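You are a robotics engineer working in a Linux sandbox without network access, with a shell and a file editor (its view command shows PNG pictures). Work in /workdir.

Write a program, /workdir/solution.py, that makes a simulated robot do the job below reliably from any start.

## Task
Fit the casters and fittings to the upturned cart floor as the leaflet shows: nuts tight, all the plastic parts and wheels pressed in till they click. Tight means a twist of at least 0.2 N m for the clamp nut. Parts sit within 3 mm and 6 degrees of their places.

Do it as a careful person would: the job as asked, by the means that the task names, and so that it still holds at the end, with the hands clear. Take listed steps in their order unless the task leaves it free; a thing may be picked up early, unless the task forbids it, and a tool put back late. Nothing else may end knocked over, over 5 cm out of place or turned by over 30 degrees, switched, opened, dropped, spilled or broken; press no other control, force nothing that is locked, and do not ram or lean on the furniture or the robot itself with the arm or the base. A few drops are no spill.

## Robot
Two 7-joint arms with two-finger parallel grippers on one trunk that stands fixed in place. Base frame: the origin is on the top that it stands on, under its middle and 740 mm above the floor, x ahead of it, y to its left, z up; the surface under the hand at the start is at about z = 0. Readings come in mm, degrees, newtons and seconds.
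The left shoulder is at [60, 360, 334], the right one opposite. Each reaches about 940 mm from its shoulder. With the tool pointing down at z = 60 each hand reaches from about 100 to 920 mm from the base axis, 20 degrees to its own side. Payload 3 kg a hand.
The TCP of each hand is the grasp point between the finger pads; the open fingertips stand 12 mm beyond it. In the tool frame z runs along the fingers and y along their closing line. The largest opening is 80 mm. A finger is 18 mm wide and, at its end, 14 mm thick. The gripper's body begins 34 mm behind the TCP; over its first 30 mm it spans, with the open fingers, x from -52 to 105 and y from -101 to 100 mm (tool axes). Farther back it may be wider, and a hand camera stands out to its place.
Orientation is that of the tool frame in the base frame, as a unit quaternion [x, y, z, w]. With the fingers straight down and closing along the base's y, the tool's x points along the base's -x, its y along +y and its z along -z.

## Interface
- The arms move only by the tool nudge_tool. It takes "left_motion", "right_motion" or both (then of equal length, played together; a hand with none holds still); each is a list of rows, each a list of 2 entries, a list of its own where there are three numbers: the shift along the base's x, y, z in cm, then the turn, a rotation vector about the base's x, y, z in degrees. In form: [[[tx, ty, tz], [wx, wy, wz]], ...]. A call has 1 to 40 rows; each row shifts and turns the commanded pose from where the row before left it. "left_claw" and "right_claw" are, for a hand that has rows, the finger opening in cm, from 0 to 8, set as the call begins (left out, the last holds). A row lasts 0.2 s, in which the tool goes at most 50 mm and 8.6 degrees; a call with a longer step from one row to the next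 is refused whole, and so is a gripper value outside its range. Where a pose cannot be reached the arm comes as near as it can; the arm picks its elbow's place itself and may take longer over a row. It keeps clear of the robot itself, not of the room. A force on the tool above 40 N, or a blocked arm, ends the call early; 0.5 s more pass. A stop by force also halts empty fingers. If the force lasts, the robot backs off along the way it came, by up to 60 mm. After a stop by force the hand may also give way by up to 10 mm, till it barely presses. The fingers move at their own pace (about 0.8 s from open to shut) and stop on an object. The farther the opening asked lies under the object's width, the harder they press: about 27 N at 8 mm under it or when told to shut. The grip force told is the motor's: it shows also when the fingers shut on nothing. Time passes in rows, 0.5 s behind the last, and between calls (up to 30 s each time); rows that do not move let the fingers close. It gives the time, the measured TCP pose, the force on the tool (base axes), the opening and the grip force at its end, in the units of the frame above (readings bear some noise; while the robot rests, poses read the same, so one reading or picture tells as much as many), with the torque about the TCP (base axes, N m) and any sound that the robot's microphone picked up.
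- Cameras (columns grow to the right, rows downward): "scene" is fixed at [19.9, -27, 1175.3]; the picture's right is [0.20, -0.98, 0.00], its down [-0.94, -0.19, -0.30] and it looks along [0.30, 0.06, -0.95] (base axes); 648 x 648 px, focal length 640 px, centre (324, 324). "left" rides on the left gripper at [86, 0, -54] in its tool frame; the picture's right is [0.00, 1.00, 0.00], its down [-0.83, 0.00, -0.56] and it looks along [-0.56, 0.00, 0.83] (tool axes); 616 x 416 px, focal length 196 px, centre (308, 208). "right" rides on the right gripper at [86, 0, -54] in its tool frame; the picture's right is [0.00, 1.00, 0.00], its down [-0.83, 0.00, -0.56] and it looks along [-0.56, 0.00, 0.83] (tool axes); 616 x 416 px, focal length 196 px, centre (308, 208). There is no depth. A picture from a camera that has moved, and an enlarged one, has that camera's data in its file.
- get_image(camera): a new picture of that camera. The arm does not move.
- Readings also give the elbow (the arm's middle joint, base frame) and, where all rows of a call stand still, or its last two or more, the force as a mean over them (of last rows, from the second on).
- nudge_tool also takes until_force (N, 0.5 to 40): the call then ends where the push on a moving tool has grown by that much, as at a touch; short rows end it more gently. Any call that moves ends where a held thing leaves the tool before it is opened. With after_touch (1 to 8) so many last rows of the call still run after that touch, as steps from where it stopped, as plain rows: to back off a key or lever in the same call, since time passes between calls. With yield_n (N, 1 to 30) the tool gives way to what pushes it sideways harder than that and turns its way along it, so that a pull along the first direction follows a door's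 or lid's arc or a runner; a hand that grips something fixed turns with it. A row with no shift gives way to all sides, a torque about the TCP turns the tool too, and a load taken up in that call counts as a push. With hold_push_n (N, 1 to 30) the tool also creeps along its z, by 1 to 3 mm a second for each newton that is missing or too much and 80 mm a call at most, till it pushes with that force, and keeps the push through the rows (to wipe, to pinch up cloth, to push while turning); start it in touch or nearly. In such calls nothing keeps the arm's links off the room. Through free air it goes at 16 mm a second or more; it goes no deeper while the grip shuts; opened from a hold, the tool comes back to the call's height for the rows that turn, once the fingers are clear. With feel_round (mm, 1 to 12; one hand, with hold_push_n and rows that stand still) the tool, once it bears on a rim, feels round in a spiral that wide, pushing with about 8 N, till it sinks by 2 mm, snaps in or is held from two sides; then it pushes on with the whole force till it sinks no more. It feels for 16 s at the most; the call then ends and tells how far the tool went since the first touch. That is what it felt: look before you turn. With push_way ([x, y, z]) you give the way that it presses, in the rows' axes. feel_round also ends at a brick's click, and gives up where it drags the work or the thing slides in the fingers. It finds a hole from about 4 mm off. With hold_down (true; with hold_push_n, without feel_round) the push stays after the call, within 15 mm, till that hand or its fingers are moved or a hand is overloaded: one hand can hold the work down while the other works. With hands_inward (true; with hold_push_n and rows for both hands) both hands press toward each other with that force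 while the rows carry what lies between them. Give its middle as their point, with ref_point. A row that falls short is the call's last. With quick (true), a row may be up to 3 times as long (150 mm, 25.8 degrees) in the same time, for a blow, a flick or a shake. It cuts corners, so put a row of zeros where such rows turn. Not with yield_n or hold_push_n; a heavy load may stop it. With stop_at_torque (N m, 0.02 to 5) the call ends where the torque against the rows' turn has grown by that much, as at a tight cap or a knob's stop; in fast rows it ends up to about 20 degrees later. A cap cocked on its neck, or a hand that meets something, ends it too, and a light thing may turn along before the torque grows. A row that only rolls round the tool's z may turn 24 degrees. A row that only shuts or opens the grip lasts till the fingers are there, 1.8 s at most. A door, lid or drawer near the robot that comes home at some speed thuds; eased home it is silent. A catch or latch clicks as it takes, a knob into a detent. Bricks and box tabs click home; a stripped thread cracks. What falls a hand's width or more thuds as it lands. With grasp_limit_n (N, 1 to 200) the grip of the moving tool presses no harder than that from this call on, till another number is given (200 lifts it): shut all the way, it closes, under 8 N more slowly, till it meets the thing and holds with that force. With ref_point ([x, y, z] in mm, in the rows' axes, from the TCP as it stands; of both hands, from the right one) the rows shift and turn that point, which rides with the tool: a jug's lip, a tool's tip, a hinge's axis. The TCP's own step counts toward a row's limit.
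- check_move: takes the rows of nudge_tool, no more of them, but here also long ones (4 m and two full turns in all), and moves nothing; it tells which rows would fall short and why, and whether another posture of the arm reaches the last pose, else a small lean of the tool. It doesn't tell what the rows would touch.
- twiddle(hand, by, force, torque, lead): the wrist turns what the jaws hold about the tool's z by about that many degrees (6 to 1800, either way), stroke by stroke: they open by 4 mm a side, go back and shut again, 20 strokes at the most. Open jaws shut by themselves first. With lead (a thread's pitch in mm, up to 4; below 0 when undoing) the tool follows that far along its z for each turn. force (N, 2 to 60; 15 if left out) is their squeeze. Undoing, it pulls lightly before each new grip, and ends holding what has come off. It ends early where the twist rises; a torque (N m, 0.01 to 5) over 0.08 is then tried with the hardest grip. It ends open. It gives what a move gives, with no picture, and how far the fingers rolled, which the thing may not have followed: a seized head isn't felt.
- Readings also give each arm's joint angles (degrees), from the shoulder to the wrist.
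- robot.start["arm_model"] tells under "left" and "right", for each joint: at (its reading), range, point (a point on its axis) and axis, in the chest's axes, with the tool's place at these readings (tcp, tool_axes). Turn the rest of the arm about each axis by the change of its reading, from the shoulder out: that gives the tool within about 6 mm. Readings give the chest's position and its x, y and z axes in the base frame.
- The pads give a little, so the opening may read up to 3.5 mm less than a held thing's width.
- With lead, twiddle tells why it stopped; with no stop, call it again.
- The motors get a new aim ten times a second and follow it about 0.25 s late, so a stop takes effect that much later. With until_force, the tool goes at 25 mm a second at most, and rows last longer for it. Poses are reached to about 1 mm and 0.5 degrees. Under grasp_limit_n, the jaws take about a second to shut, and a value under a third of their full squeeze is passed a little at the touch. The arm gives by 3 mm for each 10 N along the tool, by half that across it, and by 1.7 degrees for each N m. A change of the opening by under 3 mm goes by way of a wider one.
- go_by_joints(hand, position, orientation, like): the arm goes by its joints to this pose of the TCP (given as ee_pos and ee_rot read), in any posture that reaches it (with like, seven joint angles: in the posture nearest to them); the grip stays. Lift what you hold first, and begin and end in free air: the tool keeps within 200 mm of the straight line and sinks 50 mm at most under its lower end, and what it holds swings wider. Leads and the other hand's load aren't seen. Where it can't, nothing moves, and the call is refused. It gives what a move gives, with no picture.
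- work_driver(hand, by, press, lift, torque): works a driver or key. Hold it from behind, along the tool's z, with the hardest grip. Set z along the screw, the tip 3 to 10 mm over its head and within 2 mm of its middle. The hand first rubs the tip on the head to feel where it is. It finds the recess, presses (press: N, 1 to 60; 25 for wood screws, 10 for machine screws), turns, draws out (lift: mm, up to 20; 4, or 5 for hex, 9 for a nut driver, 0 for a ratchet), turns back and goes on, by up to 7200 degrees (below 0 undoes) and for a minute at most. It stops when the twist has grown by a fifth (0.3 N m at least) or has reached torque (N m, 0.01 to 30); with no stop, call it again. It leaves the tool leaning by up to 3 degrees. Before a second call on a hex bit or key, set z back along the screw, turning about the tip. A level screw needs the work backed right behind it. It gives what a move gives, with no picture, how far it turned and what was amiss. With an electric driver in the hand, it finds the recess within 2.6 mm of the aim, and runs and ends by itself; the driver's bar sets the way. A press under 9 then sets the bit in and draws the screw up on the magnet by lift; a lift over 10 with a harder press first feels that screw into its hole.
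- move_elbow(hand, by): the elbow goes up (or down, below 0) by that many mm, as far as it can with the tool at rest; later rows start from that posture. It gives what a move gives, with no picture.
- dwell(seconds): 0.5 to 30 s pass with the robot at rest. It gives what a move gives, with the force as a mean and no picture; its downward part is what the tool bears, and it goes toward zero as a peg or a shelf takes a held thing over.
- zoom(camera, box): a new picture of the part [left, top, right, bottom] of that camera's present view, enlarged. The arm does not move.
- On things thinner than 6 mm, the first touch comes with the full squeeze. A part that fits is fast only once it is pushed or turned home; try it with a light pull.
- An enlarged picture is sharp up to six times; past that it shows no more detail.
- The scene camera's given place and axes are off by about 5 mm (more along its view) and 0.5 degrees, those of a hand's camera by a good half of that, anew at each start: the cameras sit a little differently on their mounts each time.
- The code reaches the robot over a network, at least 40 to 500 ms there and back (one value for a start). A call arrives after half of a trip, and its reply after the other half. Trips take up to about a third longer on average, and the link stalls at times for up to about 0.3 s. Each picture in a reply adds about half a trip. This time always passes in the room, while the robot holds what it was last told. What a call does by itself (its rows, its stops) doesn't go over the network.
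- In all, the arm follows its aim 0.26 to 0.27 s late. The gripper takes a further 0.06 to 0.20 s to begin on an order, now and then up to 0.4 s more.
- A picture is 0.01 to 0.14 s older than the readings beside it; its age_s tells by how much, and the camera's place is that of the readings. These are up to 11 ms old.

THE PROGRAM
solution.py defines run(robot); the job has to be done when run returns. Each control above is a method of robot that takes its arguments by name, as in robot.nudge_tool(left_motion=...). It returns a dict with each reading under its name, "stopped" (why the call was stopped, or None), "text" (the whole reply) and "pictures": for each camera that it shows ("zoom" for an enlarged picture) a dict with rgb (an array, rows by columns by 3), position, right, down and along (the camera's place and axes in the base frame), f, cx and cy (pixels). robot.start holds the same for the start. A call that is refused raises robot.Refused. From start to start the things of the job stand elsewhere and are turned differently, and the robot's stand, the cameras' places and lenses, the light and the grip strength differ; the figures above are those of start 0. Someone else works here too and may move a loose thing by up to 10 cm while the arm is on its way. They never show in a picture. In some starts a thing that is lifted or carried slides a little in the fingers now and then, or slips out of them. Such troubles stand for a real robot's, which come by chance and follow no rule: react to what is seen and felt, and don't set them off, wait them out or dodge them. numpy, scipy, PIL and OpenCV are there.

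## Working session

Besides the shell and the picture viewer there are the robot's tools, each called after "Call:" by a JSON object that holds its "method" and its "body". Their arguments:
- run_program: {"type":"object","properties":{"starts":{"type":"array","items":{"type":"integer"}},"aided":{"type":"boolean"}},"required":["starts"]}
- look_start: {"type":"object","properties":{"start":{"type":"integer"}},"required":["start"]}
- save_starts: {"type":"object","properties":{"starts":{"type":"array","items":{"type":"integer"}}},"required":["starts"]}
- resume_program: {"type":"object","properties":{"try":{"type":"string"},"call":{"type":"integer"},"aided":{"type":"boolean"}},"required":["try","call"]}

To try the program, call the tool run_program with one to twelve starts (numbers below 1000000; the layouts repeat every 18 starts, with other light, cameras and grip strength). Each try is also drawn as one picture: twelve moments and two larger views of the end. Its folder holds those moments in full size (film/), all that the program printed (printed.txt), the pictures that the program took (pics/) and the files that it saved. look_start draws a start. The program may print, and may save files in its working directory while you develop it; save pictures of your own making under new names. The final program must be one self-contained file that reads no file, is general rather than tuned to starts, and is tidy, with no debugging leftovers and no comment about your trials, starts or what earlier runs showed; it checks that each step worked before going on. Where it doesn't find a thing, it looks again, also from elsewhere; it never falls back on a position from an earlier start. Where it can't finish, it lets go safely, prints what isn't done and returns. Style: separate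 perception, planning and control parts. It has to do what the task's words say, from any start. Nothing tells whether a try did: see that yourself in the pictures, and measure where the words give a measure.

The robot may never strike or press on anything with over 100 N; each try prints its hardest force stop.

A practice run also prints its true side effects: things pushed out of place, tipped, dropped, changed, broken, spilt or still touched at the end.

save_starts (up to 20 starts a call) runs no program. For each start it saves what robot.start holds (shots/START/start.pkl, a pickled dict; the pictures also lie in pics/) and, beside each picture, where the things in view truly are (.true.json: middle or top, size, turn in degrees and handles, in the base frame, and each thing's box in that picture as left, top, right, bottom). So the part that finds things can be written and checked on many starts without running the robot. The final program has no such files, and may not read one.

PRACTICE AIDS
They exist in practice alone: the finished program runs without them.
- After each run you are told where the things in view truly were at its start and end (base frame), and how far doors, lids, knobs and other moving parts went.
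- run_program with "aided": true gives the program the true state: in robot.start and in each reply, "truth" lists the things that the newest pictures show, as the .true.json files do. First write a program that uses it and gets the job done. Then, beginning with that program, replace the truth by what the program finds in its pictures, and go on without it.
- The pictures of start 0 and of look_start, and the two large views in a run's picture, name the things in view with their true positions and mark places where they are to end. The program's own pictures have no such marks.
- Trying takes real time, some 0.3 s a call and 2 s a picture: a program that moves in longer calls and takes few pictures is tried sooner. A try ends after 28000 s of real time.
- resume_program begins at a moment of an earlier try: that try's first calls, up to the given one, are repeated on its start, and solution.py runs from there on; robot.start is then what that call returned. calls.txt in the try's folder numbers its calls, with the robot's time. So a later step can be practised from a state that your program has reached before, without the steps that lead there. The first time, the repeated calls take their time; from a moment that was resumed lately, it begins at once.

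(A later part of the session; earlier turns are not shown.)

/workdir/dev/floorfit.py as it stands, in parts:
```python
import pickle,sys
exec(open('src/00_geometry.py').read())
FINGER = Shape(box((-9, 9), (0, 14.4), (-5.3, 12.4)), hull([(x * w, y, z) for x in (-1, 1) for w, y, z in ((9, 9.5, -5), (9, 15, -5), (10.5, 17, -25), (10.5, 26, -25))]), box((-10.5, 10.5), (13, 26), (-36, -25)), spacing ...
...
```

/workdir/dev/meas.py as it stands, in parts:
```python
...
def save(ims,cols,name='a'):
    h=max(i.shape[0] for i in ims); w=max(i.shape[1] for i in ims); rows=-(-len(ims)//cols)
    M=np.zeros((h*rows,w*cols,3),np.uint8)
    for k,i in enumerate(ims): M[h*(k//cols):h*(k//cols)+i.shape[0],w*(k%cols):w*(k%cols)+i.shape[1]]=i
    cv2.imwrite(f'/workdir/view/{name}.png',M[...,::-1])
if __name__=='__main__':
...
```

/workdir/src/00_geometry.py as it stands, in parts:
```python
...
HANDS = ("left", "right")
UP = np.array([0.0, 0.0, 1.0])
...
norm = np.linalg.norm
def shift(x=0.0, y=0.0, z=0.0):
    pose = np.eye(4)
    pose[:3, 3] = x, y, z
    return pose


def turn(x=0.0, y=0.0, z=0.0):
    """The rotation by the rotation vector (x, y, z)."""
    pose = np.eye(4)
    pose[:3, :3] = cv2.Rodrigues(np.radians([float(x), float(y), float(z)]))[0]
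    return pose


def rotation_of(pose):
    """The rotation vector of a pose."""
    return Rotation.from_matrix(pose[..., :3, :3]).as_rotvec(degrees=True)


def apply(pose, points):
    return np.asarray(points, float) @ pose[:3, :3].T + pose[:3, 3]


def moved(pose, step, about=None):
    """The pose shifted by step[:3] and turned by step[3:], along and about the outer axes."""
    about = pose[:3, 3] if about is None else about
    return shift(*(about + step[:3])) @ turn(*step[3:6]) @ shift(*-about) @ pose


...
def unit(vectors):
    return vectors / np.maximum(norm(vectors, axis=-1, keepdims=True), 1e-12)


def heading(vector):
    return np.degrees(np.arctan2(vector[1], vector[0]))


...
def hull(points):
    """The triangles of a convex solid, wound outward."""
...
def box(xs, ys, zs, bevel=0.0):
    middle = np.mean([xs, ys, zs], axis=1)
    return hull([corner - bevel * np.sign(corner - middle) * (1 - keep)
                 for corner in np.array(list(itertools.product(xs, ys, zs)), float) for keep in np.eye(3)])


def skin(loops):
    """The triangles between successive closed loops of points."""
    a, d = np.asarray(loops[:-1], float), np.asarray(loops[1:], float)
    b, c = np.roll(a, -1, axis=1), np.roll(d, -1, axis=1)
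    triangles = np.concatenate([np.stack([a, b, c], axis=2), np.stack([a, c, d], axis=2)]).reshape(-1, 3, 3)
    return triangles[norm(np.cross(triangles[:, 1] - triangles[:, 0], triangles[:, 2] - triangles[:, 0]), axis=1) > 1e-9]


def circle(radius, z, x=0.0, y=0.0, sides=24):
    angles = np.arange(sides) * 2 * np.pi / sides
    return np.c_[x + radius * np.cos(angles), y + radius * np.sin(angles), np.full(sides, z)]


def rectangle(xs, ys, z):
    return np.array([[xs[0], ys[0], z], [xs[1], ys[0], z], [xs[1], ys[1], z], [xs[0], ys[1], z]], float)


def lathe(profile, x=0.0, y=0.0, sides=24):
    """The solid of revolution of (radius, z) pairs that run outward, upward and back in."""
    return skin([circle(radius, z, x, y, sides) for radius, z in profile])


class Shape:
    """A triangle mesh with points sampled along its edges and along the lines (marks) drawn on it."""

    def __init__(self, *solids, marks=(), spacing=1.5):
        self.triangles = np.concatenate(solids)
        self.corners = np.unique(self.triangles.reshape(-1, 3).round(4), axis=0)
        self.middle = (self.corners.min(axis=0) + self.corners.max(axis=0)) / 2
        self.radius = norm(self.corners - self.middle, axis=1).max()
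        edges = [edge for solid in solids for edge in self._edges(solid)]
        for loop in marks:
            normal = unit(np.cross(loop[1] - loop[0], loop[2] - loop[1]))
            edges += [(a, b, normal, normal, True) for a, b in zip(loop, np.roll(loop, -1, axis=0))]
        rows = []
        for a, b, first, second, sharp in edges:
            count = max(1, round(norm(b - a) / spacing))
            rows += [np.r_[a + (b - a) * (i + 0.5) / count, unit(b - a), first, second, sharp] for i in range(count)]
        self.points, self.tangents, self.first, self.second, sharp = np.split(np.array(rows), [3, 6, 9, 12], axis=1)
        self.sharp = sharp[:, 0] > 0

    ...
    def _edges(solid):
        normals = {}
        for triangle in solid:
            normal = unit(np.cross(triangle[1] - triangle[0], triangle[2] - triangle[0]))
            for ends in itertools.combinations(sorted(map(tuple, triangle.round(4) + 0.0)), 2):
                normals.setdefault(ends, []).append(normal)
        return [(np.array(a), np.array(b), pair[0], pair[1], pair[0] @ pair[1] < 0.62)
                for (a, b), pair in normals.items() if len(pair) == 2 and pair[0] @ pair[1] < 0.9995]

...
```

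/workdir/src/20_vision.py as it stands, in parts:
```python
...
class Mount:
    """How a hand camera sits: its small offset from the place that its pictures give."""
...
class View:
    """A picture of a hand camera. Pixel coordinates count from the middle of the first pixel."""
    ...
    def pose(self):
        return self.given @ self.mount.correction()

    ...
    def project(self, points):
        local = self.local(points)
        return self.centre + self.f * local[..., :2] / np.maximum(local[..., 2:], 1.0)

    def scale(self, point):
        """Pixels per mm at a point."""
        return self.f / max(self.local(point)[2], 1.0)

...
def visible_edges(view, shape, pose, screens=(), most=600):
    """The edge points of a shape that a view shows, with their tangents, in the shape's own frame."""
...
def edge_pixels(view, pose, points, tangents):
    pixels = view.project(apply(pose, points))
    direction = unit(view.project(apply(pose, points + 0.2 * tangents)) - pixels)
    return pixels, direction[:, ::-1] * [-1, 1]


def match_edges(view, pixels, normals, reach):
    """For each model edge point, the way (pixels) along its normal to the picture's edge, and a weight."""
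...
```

View /workdir/view/a.png

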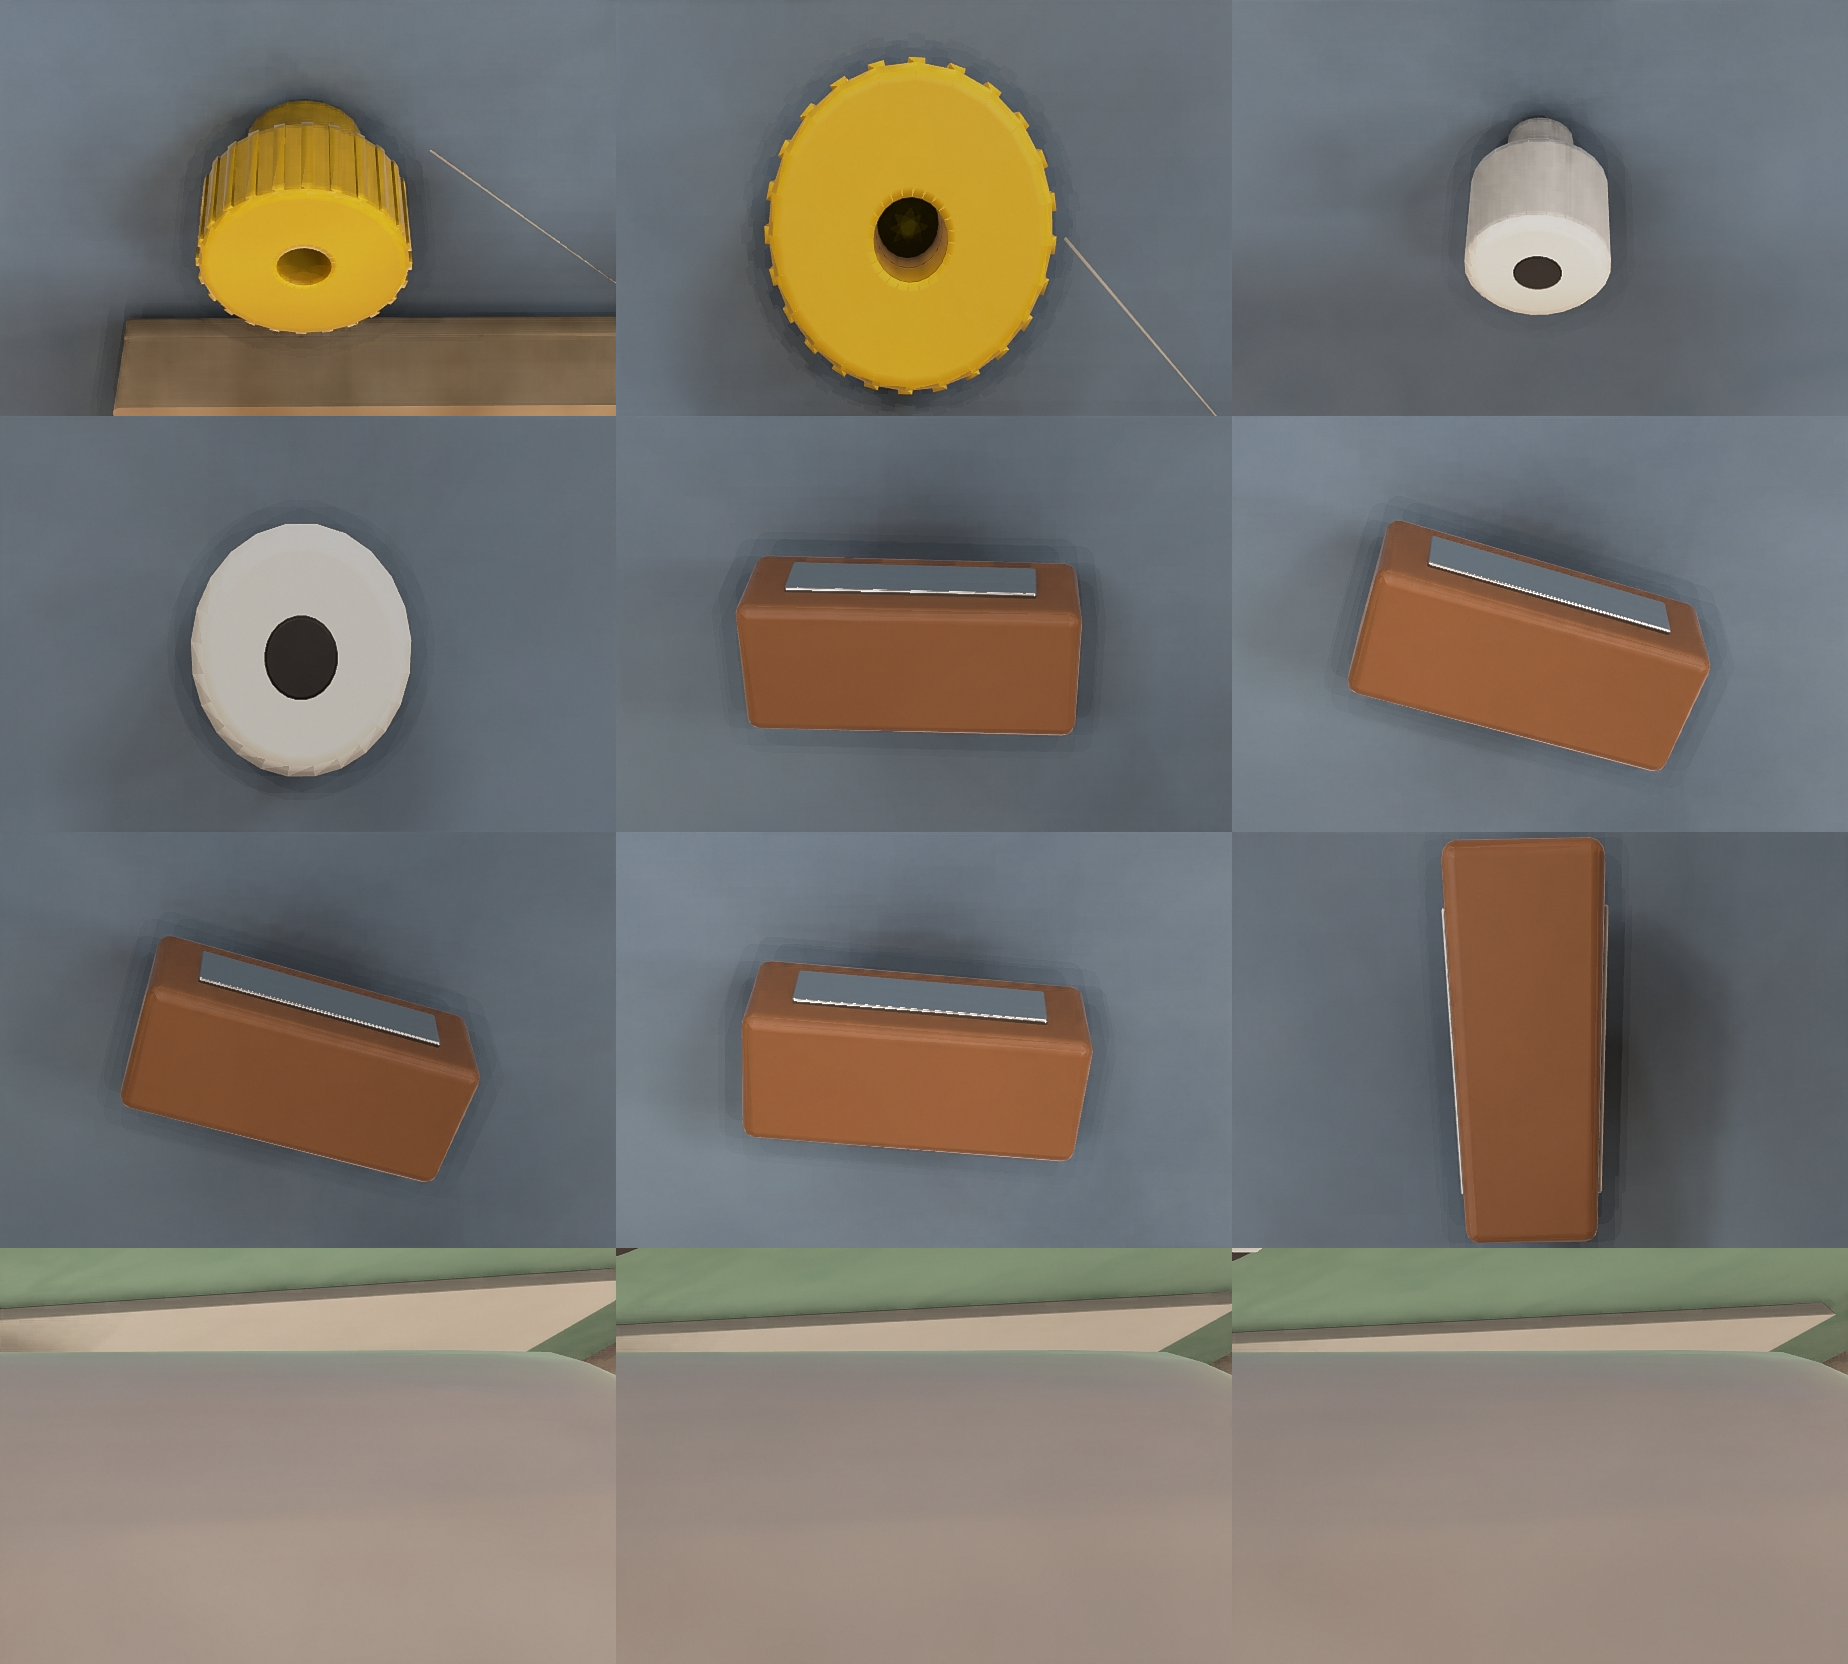

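View /workdir/view/b.png

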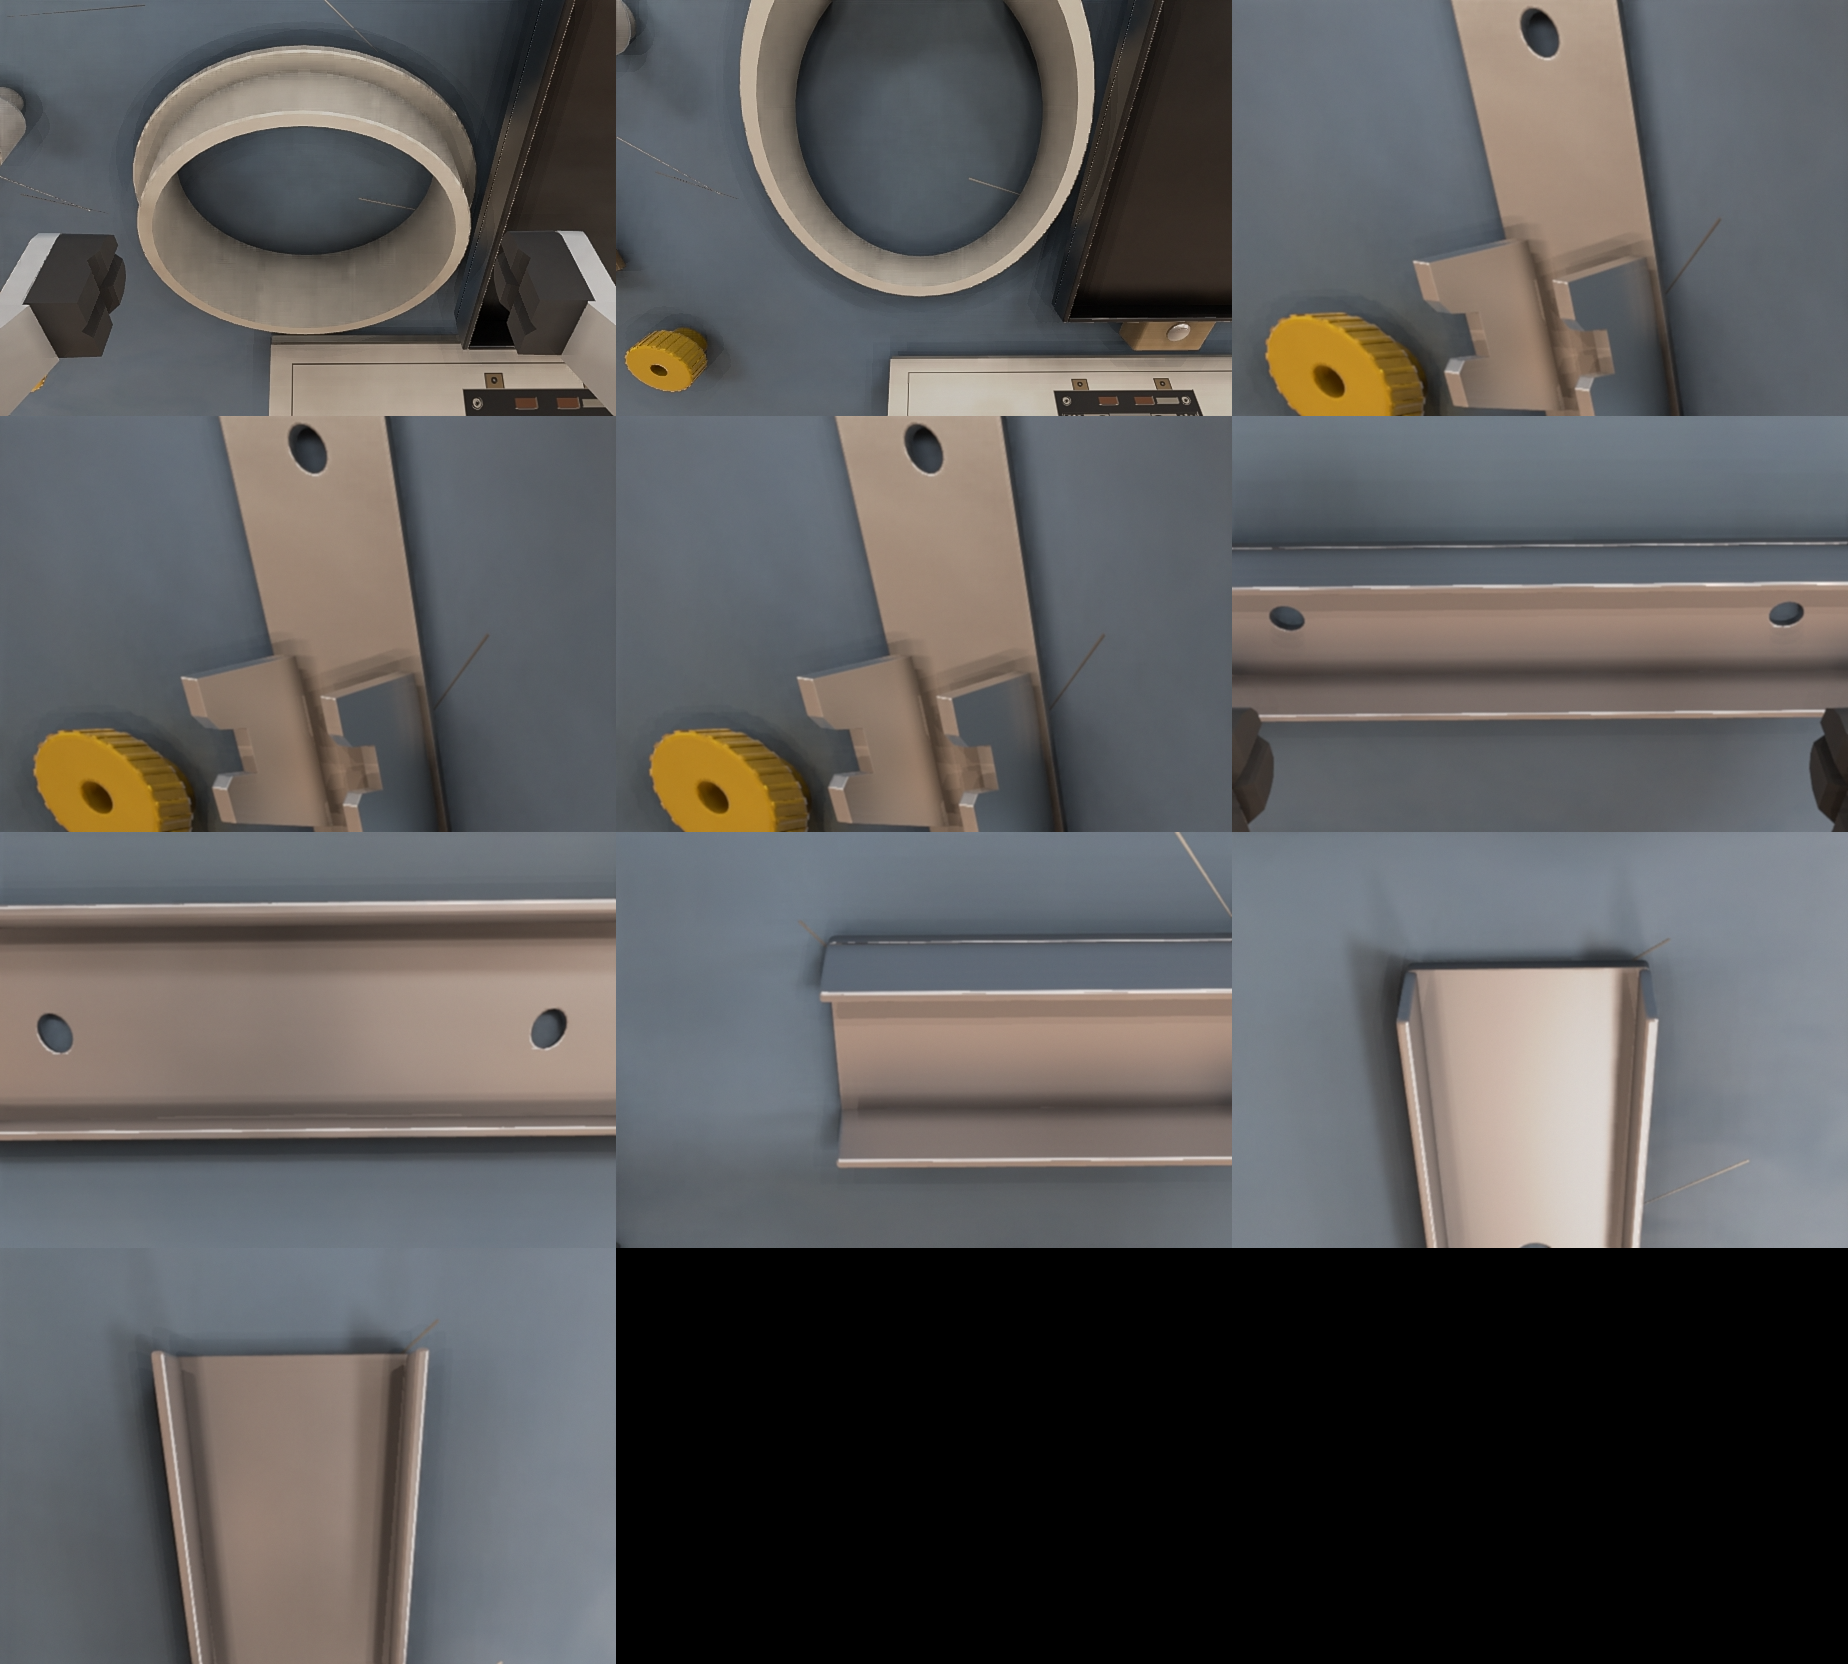

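```bash
cd /workdir && python - <<'E'
s=open('src/00_geometry.py').read()
s=s.replace('''    def __init__(self, *solids, marks=(), spacing=1.5):''','''    def __init__(self, *solids, marks=(), spacing=1.5, creases=True):''')
s=s.replace('''edges = [edge for solid in solids for edge in self._edges(solid)]''','''edges = [(*edge, creases and edge[2] @ edge[3] < 0.62) for solid in solids for edge in self._edges(solid)]''')
s=s.replace('''        return [(np.array(a), np.array(b), pair[0], pair[1], pair[0] @ pair[1] < 0.62)
''','''        return [(np.array(a), np.array(b), *pair)
''')
s=s.replace('''class Shape:''','''def collar(loop, thickness, width):
    """The part of a sheet round a hole, given by the hole's upper edge."""
    outer = loop + width * unit(loop - loop.mean(axis=0))
    return skin([outer, loop, loop - thickness * UP, outer - thickness * UP])


def extrusion(outline, xs):
    """The prism along x over a counter-clockwise outline of (y, z) pairs."""
    loops = [np.array([(x, y, z) for y, z in outline], float) for x in xs]
    left, ears = list(range(len(outline))), []
    while len(left) > 2:
        for ear in zip(np.roll(left, 1), left, np.roll(left, -1)):
            corners = loops[0][list(ear)]
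            sides = np.cross(np.roll(corners, -1, axis=0) - corners, loops[0][left][:, None] - corners)[..., 0]
            if np.all(sides > -1e-9, axis=1).sum() == 3 and sides[left.index(ear[2]), 0] > 1e-9:
                ears.append(ear)
                left.remove(ear[1])
                break
    return np.concatenate([skin(loops), loops[0][np.array(ears)[:, ::-1]], loops[1][np.array(ears)]])


class Shape:''')
open('src/00_geometry.py','w').write(s)
E
cat > dev/dimfit.py <<'E'
import pickle,sys
from scipy.spatial import cKDTree
exec(open('/workdir/src/00_geometry.py').read())
FINGER = Shape(box((-9, 9), (0, 14.4), (-5.3, 12.4)), hull([(x * w, y, z) for x in (-1, 1) for w, y, z in ((9, 9.5, -5), (9, 15, -5), (10.5, 17, -25), (10.5, 26, -25))]), box((-10.5, 10.5), (13, 26), (-36, -25)), spacing=1.0)
PALM = box((-22, 22), (-101, 101), (-90, -34))
exec(open('/workdir/src/20_vision.py').read())
np.set_printoptions(precision=2,suppress=True,linewidth=200)
M={h:Mount() for h in HANDS}
M['left'].error[:6]=[1.631,-1.56,2.259,0.023,-0.107,0.116]; M['right'].error[:6]=[1.535,-0.002,-3.526,-0.002,-0.07,0.305]
def load(r): return pickle.load(open(f'/workdir/runs/{r}/log.pkl','rb'))
def vw(p): return View(p,M[p['cam']],p['width'][p['cam']])
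def dimfit(build,P,groups,reaches,fixed=(),mounts=False,prior=2.0):
    """groups: list of [views, pose, spread6, screens]"""
    names=[k for k in P if k not in fixed]; P=dict(P); P0=dict(P)
    for reach in reaches:
        S=build(**P); dS=[]
        for k in names:
            T=build(**{**P,k:P[k]+.004}); _,j=cKDTree(np.c_[T.points,abs(T.tangents)]).query(np.c_[S.points,abs(S.tangents)]); d=(T.points[j]-S.points)/.004; d[norm(d,axis=1)>5]=0; dS.append(d)
        dS=np.array(dS).reshape(-1,len(S.points),3); tree=cKDTree(S.points); n=len(names)+6*len(groups)+12; Js=[];rs=[];ws=[]
        for g,(views,pose,spread,*scr) in enumerate(groups):
            for v in views:
                pts,tan=visible_edges(v,S,pose,scr,1500)
                if len(pts)<5: continue
                j=tree.query(pts)[1]; px,nn=edge_pixels(v,pose,pts,tan); X=apply(pose,pts); width=max(2,reach*v.scale(X.mean(0)))
                way,w=match_edges(v,px,nn,width); G=np.stack([np.sum((v.project(X+e*.01)-px)*nn,1)/.01 for e in np.eye(3)],1)
                J=np.zeros((len(X),n)); J[:,:len(names)]=np.einsum('kpi,pi->pk',dS[:,j]@pose[:3,:3].T,G)
                o=len(names)+6*g; J[:,o:o+3]=G; J[:,o+3:o+6]=np.cross(X-pose[:3,3],G)*np.pi/180
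                o=n-12+6*(v.mount is M['right']); R=v.pose[:3,:3]; J[:,o:o+3]=-G@R; J[:,o+3:o+6]=-np.cross(X-v.pose[:3,3],G)@R*np.pi/180
                Js.append(J/width); rs.append(-way/width); ws.append(w**2)
        J=np.concatenate(Js); r=np.concatenate(rs); w=np.concatenate(ws)
        sp=np.r_[[prior]*len(names),np.concatenate([g[2] for g in groups]),[3 if mounts else 1e-5]*12]+1e-6; st=np.zeros(n)
        off=np.r_[[P[k]-P0[k] for k in names],np.zeros(n-len(names))]
        for tol in (.8,.5,.3,.2,.2):
            W=J.T*w/(1+((r+J@st)/tol)**2)**2; st=-np.linalg.solve(W@J+np.diag(sp**-2.),W@r+off/sp**2)
        for k,d in zip(names,st): P[k]+=d
        for g,G in enumerate(groups): G[1]=moved(G[1],st[len(names)+6*g:][:6])
        for k,h in enumerate(HANDS): M[h].error[:6]+=st[n-12+6*k:][:6]
    print({k:round(float(v),2) for k,v in P.items()})
    for G in groups: print('  ',G[1][:3,3],rotation_of(G[1]))
    if mounts: print(M['left'].error,M['right'].error)
    return P
def overlay(v,S,pose,scr=(),k=1):
    im=cv2.resize(v.rgb,None,fx=k,fy=k,interpolation=cv2.INTER_CUBIC); pts,_=visible_edges(v,S,pose,scr,3000)
    for p in (v.project(apply(pose,pts))+.5)*k-.5: cv2.circle(im,tuple((p*8).round().astype(int)),6,(0,255,0),-1,shift=3)
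    return im
def save(ims,cols,name='a'):
    h=max(i.shape[0] for i in ims); w=max(i.shape[1] for i in ims); rows=-(-len(ims)//cols)
    O=np.zeros((h*rows,w*cols,3),np.uint8)
    for k,i in enumerate(ims): O[h*(k//cols):h*(k//cols)+i.shape[0],w*(k%cols):w*(k%cols)+i.shape[1]]=i
    cv2.imwrite(f'/workdir/view/{name}.png',O[...,::-1])
E
cat > dev/d1.py <<'E'
exec(open('dev/dimfit.py').read())
V=[vw(p) for r in('007_start2','010_start2') for p in load(r) if p['tag'].startswith('floor') or p['tag']=='finger']
def floor(z,t,R,sx,sy,sh,sr,dx,cy,cl,cw,by,br,lx0,lx1,ly0,ly1,lz,x0,x1,yy,rh,rt,sc):
    holes=[circle(R,z,sides=48)]+[l for s in(-1,1) for l in (circle(br,z,dx,s*by),rectangle((dx-cw,dx+cw),(s*cy-cl,s*cy+cl),z))]
    rim=skin([rectangle((x0,x1),(-yy,yy),z-t),rectangle((x0,x1),(-yy,yy),rh),rectangle((x0+rt,x1-rt),(-yy+rt,yy-rt),rh)])
    return Shape(rim,*[collar(h,t,8) for h in holes],*[lathe([(0,z),(sr,z),(sr,sh-sc),(sr-sc,sh),(0,sh)],a*sx,b*sy,16) for a in(-1,1) for b in (-1,1)],marks=[rectangle((lx0,lx1),(ly0,ly1),lz)],creases=False)
P=dict(z=17,t=2,R=45.5,sx=75,sy=55,sh=37,sr=3.1,dx=-118.3,cy=36,cl=11.4,cw=3.3,by=120,br=4.8,lx0=-124.9,lx1=-112,ly0=60.6,ly1=105.6,lz=17.1,x0=-137.5,x1=110.3,yy=140.2,rh=27,rt=2,sc=.8)
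G=[[V,shift(427.4,96,0),[2,2,0,0,0,1]]]
P=dimfit(floor,P,G,(2,1.5,1,1,.7,.7),fixed=('rt',),mounts=True)
S=floor(**P); save([overlay(V[i],S,G[0][1]) for i in (1,3,4,15,17,20)],3)
E
time python dev/d1.py
```

```text
{'z': 16.19, 't': 0.44, 'R': 45.65, 'sx': 75.05, 'sy': 54.99, 'sh': 36.93, 'sr': 3.17, 'dx': -118.15, 'cy': 36.01, 'cl': 11.41, 'cw': 3.41, 'by': 120.06, 'br': 4.86, 'lx0': -124.51, 'lx1': -111.63, 'ly0': 60.52, 'ly1': 105.41, 'lz': 16.49, 'x0': -137.26, 'x1': 110.45, 'yy': 140.22, 'rh': 25.85, 'rt': 2.0, 'sc': 2.14}
   [427.22  96.03  -0.  ] [0.   0.   0.04]
[ 1.67 -1.48  2.38  0.04 -0.1   0.09  0.  ] [ 1.59 -0.03 -3.36  0.   -0.08  0.26  0.  ]
real	0m17.724s
user	0m20.514s
sys	0m0.679s
```

View /workdir/view/a.png

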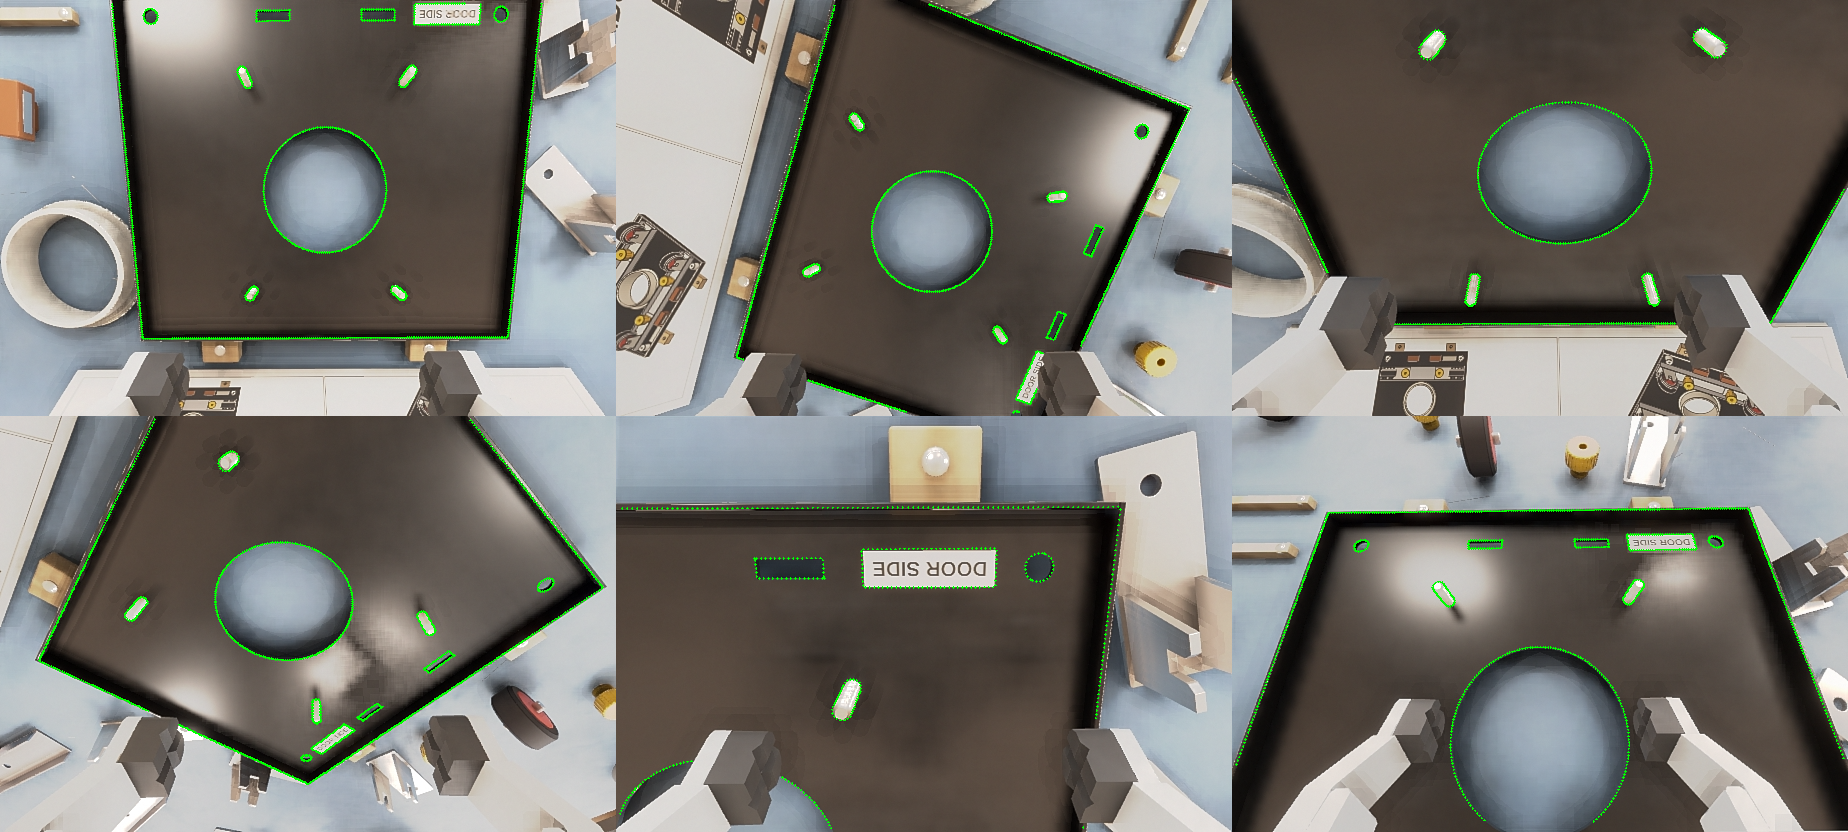

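```bash
cd /workdir && cat > dev/d2.py <<'E'
exec(open('dev/dimfit.py').read())
L=load('010_start2')
import sys; sys.path.insert(0,'dev')
F=[vw(p) for p in L if p['tag']=='finger']
H=[vw(p) for p in load('007_start2') if p['tag'] in('hand',)]
def rect(v,o,eu,ev,ur,vr,res,step=5):
    us=np.arange(*ur,res); vs=np.arange(*vr,res); U,W=np.meshgrid(us,vs)
    px=v.project(apply(v.tool,(np.array(o)+U[...,None]*np.array(eu)+W[...,None]*np.array(ev)).reshape(-1,3))).reshape(U.shape+(2,)).astype('f4')
    im=cv2.remap(v.rgb,px,None,cv2.INTER_CUBIC); g=im.copy()
    for a in range(ur[0],ur[1],step): x=int(round((a-ur[0])/res)); cv2.line(g,(x,0),(x,999),(0,255,0)); cv2.putText(im,str(a),(x+1,10),0,.33,(255,0,0))
    for a in range(vr[0],vr[1],step): y=int(round((a-vr[0])/res)); cv2.line(g,(0,y),(999,y),(0,255,0)); cv2.putText(im,str(a),(0,y+10),0,.33,(255,0,0))
    return cv2.addWeighted(im,.75,g,.25,0)
ims=[]
for k in (0,3):
    ims+=[rect(F[k+2],[8.7,0,0],[0,1,0],[0,0,1],(-30,30),(-30,20),.1),rect(F[k+1],[8.7,0,0],[0,1,0],[0,0,1],(0,60),(-30,20),.1),rect(F[k],[8.7,0,0],[0,1,0],[0,0,1],(20,80),(-30,20),.1)]
save(ims,3)
E
python dev/d2.py
```

```text
(no output)
```

View /workdir/view/a.png

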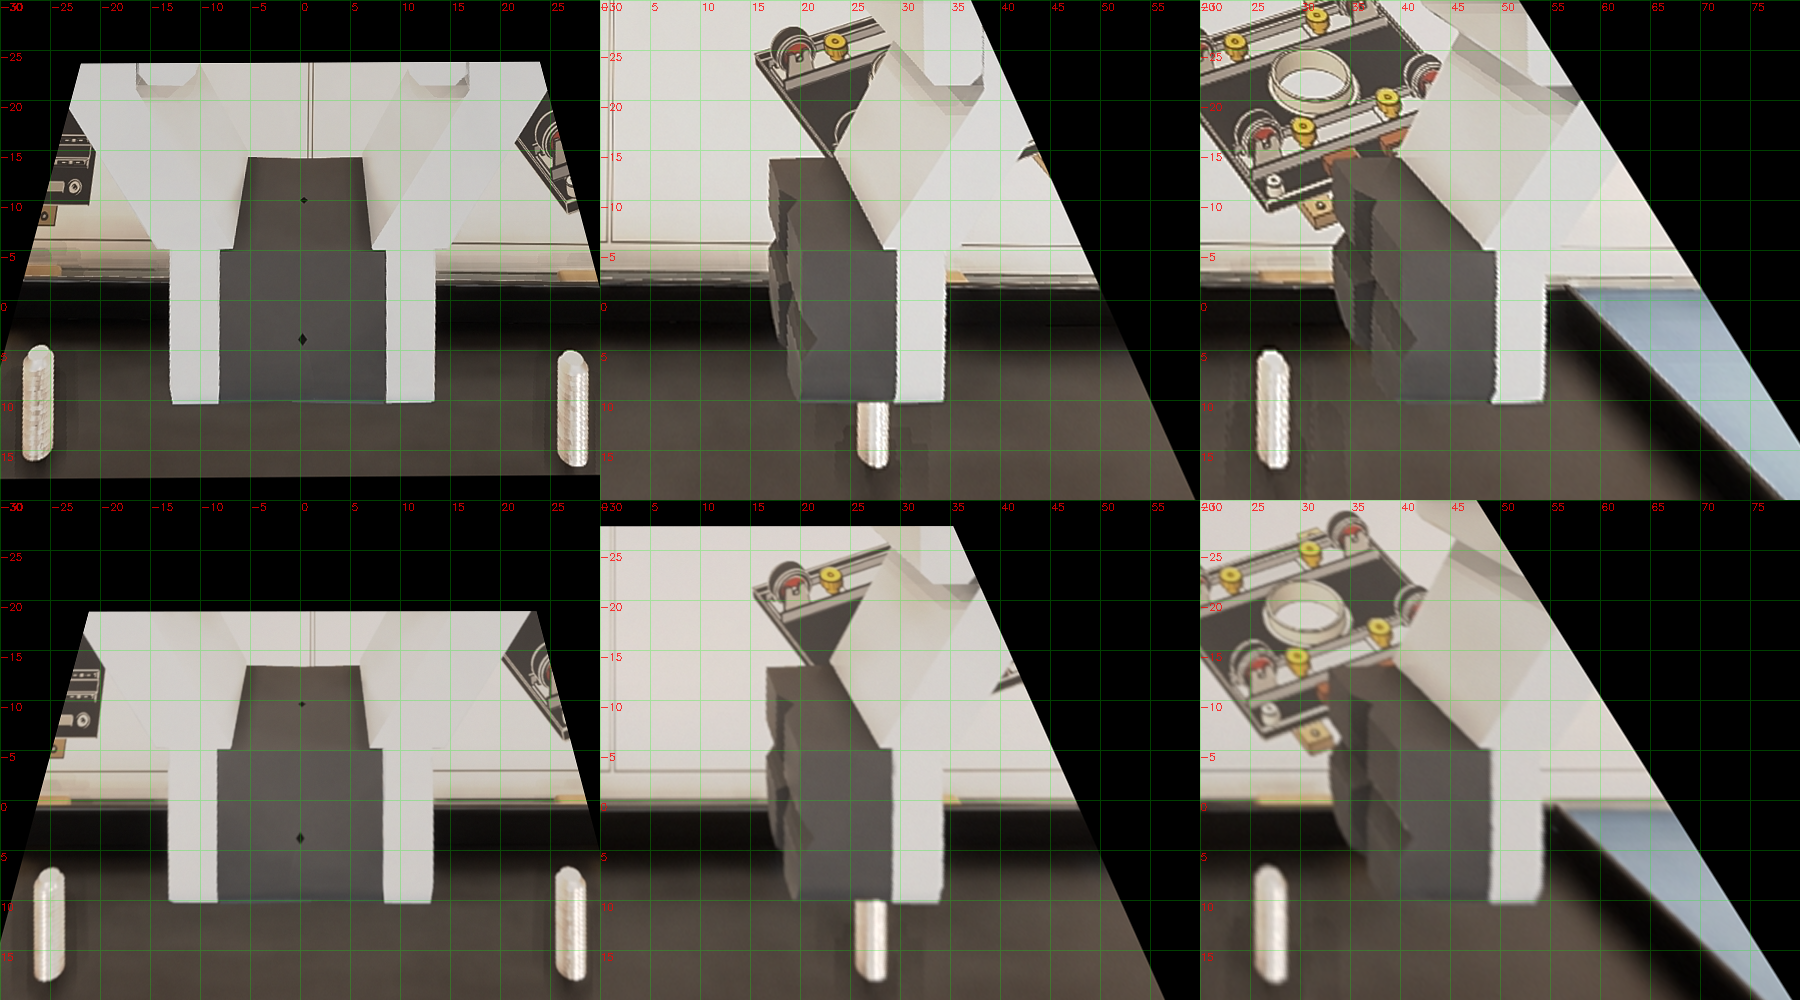

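```bash
cd /workdir && sed -i 's/^P=dimfit.*/for fx in (("rt","z","lz","sh","rh"),("rt","z","t","sh","rh")):\n  P.update(z=17,lz=17.1,sh=37,rh=27,t=2); P=dimfit(floor,P,G,(1.5,1,1,.7,.7),fixed=fx,mounts=True)/' dev/d1.py && python dev/d1.py && cat > dev/d3.py <<'E'
exec(open('dev/dimfit.py').read())
A=load('004_start2'); Bq=load('007_start2')
def a(*i): return [vw(A[k]) for k in i]
def b(*i): return [vw(Bq[k]) for k in i]
ims=[]; PL=[2,2,0,0,0,3]; FR=[2,2,2,3,3,3]
def held(i,z,yaw=0): 
    v=b(i)[0]; return shift(*(v.tool[:3,3]-z*UP))@turn(z=heading(v.tool[:3,1])+yaw)
def side(i,z,yaw=0):
    t,R=Bq[i]['pose']['right']; return shift(*(t-z*UP))@turn(z=heading(R[:,1])+yaw)
def show(S,G): 
    for g in G: ims.extend(overlay(v,S,g[1]) for v in g[0])
def nut(R,r,h,z,hole,c): return Shape(lathe([(hole,0),(r,0),(r,z),(R,z),(R,h-c),(R-c,h),(hole,h),(hole,0)]),spacing=.7)
G=[[a(0,1),shift(359,-294,0),PL],[b(22),side(22,23),FR],[b(21),held(21,23),FR]]
show(nut(**dimfit(nut,dict(R=12.8,r=8,h=22,z=10,hole=3.3,c=.3),G,(2,1.5,1,.6,.4),fixed=('c','h'))),G)
def bush(R,r,h,z,dot,c,pc,pz): return Shape(lathe([(0,0),(r-pc,0),(r,pz),(r,z),(R-c,z),(R,z+c),(R,h-c),(R-c,h),(0,h)]),marks=[circle(dot,h+.05)],spacing=.7)
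G=[[a(2,3),shift(453,-183,0),PL],[b(20),side(20,24),FR],[b(19),held(19,24),FR]]
if norm(G[0][0][0].project(np.array([453,-183,12.]))-[308,208])>200: G[0][1]=shift(338,-404,0)
show(bush(**dimfit(bush,dict(R=9,r=4.5,h=24,z=10,dot=3,c=.6,pc=1,pz=2),G,(2,1.5,1,.6,.4))),G)
def catch(l,w,h,z,c,tl,tw,tz,il,iw,pl,p0,p1): return Shape(box((-l,l),(-w,w),(z,h),c),box((-tl,tl),(-tw,tw),(tz,z)),box((-il,il),(-iw,iw),(0,tz)),box((-pl,pl),(-w-.45,w+.45),(p0,p1)),spacing=.7)
G=[[a(4,5,6,7,8),shift(279,-424,0)@turn(z=81),PL],[b(17),side(17,25,90),FR],[b(18),side(18,25,90),FR],[b(16),held(16,25,90),FR]]
show(catch(**dimfit(catch,dict(l=19,w=7.6,h=25,z=10,c=.6,tl=11,tw=2.7,tz=3,il=9.3,iw=1.6,pl=14,p0=14,p1=22),G,(2,1.5,1,.6,.4))),G)
save(ims[:16],4)
E
python dev/d3.py
```

```text
{'z': 17.0, 't': 0.81, 'R': 45.79, 'sx': 75.14, 'sy': 55.07, 'sh': 37.0, 'sr': 3.19, 'dx': -118.28, 'cy': 36.01, 'cl': 11.48, 'cw': 3.51, 'by': 120.22, 'br': 4.93, 'lx0': -124.57, 'lx1': -111.72, 'ly0': 60.65, 'ly1': 105.5, 'lz': 17.1, 'x0': -137.13, 'x1': 110.34, 'yy': 139.99, 'rh': 27.0, 'rt': 2.0, 'sc': 1.61}
   [427.22  96.03  -0.  ] [ 0.   -0.    0.05]
[ 1.67 -1.01  1.6   0.09 -0.11  0.09  0.  ] [ 1.55  0.36 -4.18  0.03 -0.07  0.25  0.  ]
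{'z': 17.0, 't': 2.0, 'R': 46.05, 'sx': 75.1, 'sy': 55.04, 'sh': 37.0, 'sr': 3.2, 'dx': -118.44, 'cy': 36.13, 'cl': 11.62, 'cw': 3.87, 'by': 120.46, 'br': 5.35, 'lx0': -124.51, 'lx1': -111.66, 'ly0': 60.62, 'ly1': 105.47, 'lz': 16.93, 'x0': -137.0, 'x1': 110.25, 'yy': 139.82, 'rh': 27.0, 'rt': 2.0, 'sc': 1.84}
   [427.2   96.01  -0.  ] [ 0.   -0.    0.02]
[ 1.7  -1.09  1.81  0.09 -0.12  0.12  0.  ] [ 1.56  0.19 -3.93  0.01 -0.07  0.28  0.  ]
{'R': 12.97, 'r': 8.07, 'h': 22.0, 'z': 9.91, 'hole': 3.43, 'c': 0.3}
   [ 359.2  -294.04   -0.  ] [-0.    0.   -0.32]
   [ 430.76 -121.09  176.73] [ 1.    0.25 90.06]
   [ 358.57 -292.7    84.98] [ 0.2   0.53 89.93]
{'R': 9.04, 'r': 4.64, 'h': 22.9, 'z': 7.96, 'dot': 3.0, 'c': 0.99, 'pc': 0.35, 'pz': 1.67}
   [ 338.12 -403.47   -0.  ] [0.   0.   0.07]
   [ 430.38 -119.16  178.53] [ 1.58 -1.45 90.32]
   [ 453.88 -182.12   85.79] [ 0.35 -0.05 89.59]
{'l': 18.94, 'w': 7.98, 'h': 24.61, 'z': 9.84, 'c': 1.91, 'tl': 10.85, 'tw': 2.75, 'tz': 2.93, 'il': 9.3, 'iw': 1.8, 'pl': 13.98, 'p0': 12.75, 'p1': 20.14}
   [ 279.3  -423.91   -0.  ] [-0.   -0.   81.61]
   [ 429.82 -119.42  173.11] [  -0.18    0.48 -179.15]
   [ 430.01 -119.17  176.52] [ -0.86   0.65 -90.76]
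   [ 369.99 -125.45   84.69] [ -3.11   1.08 172.23]
```

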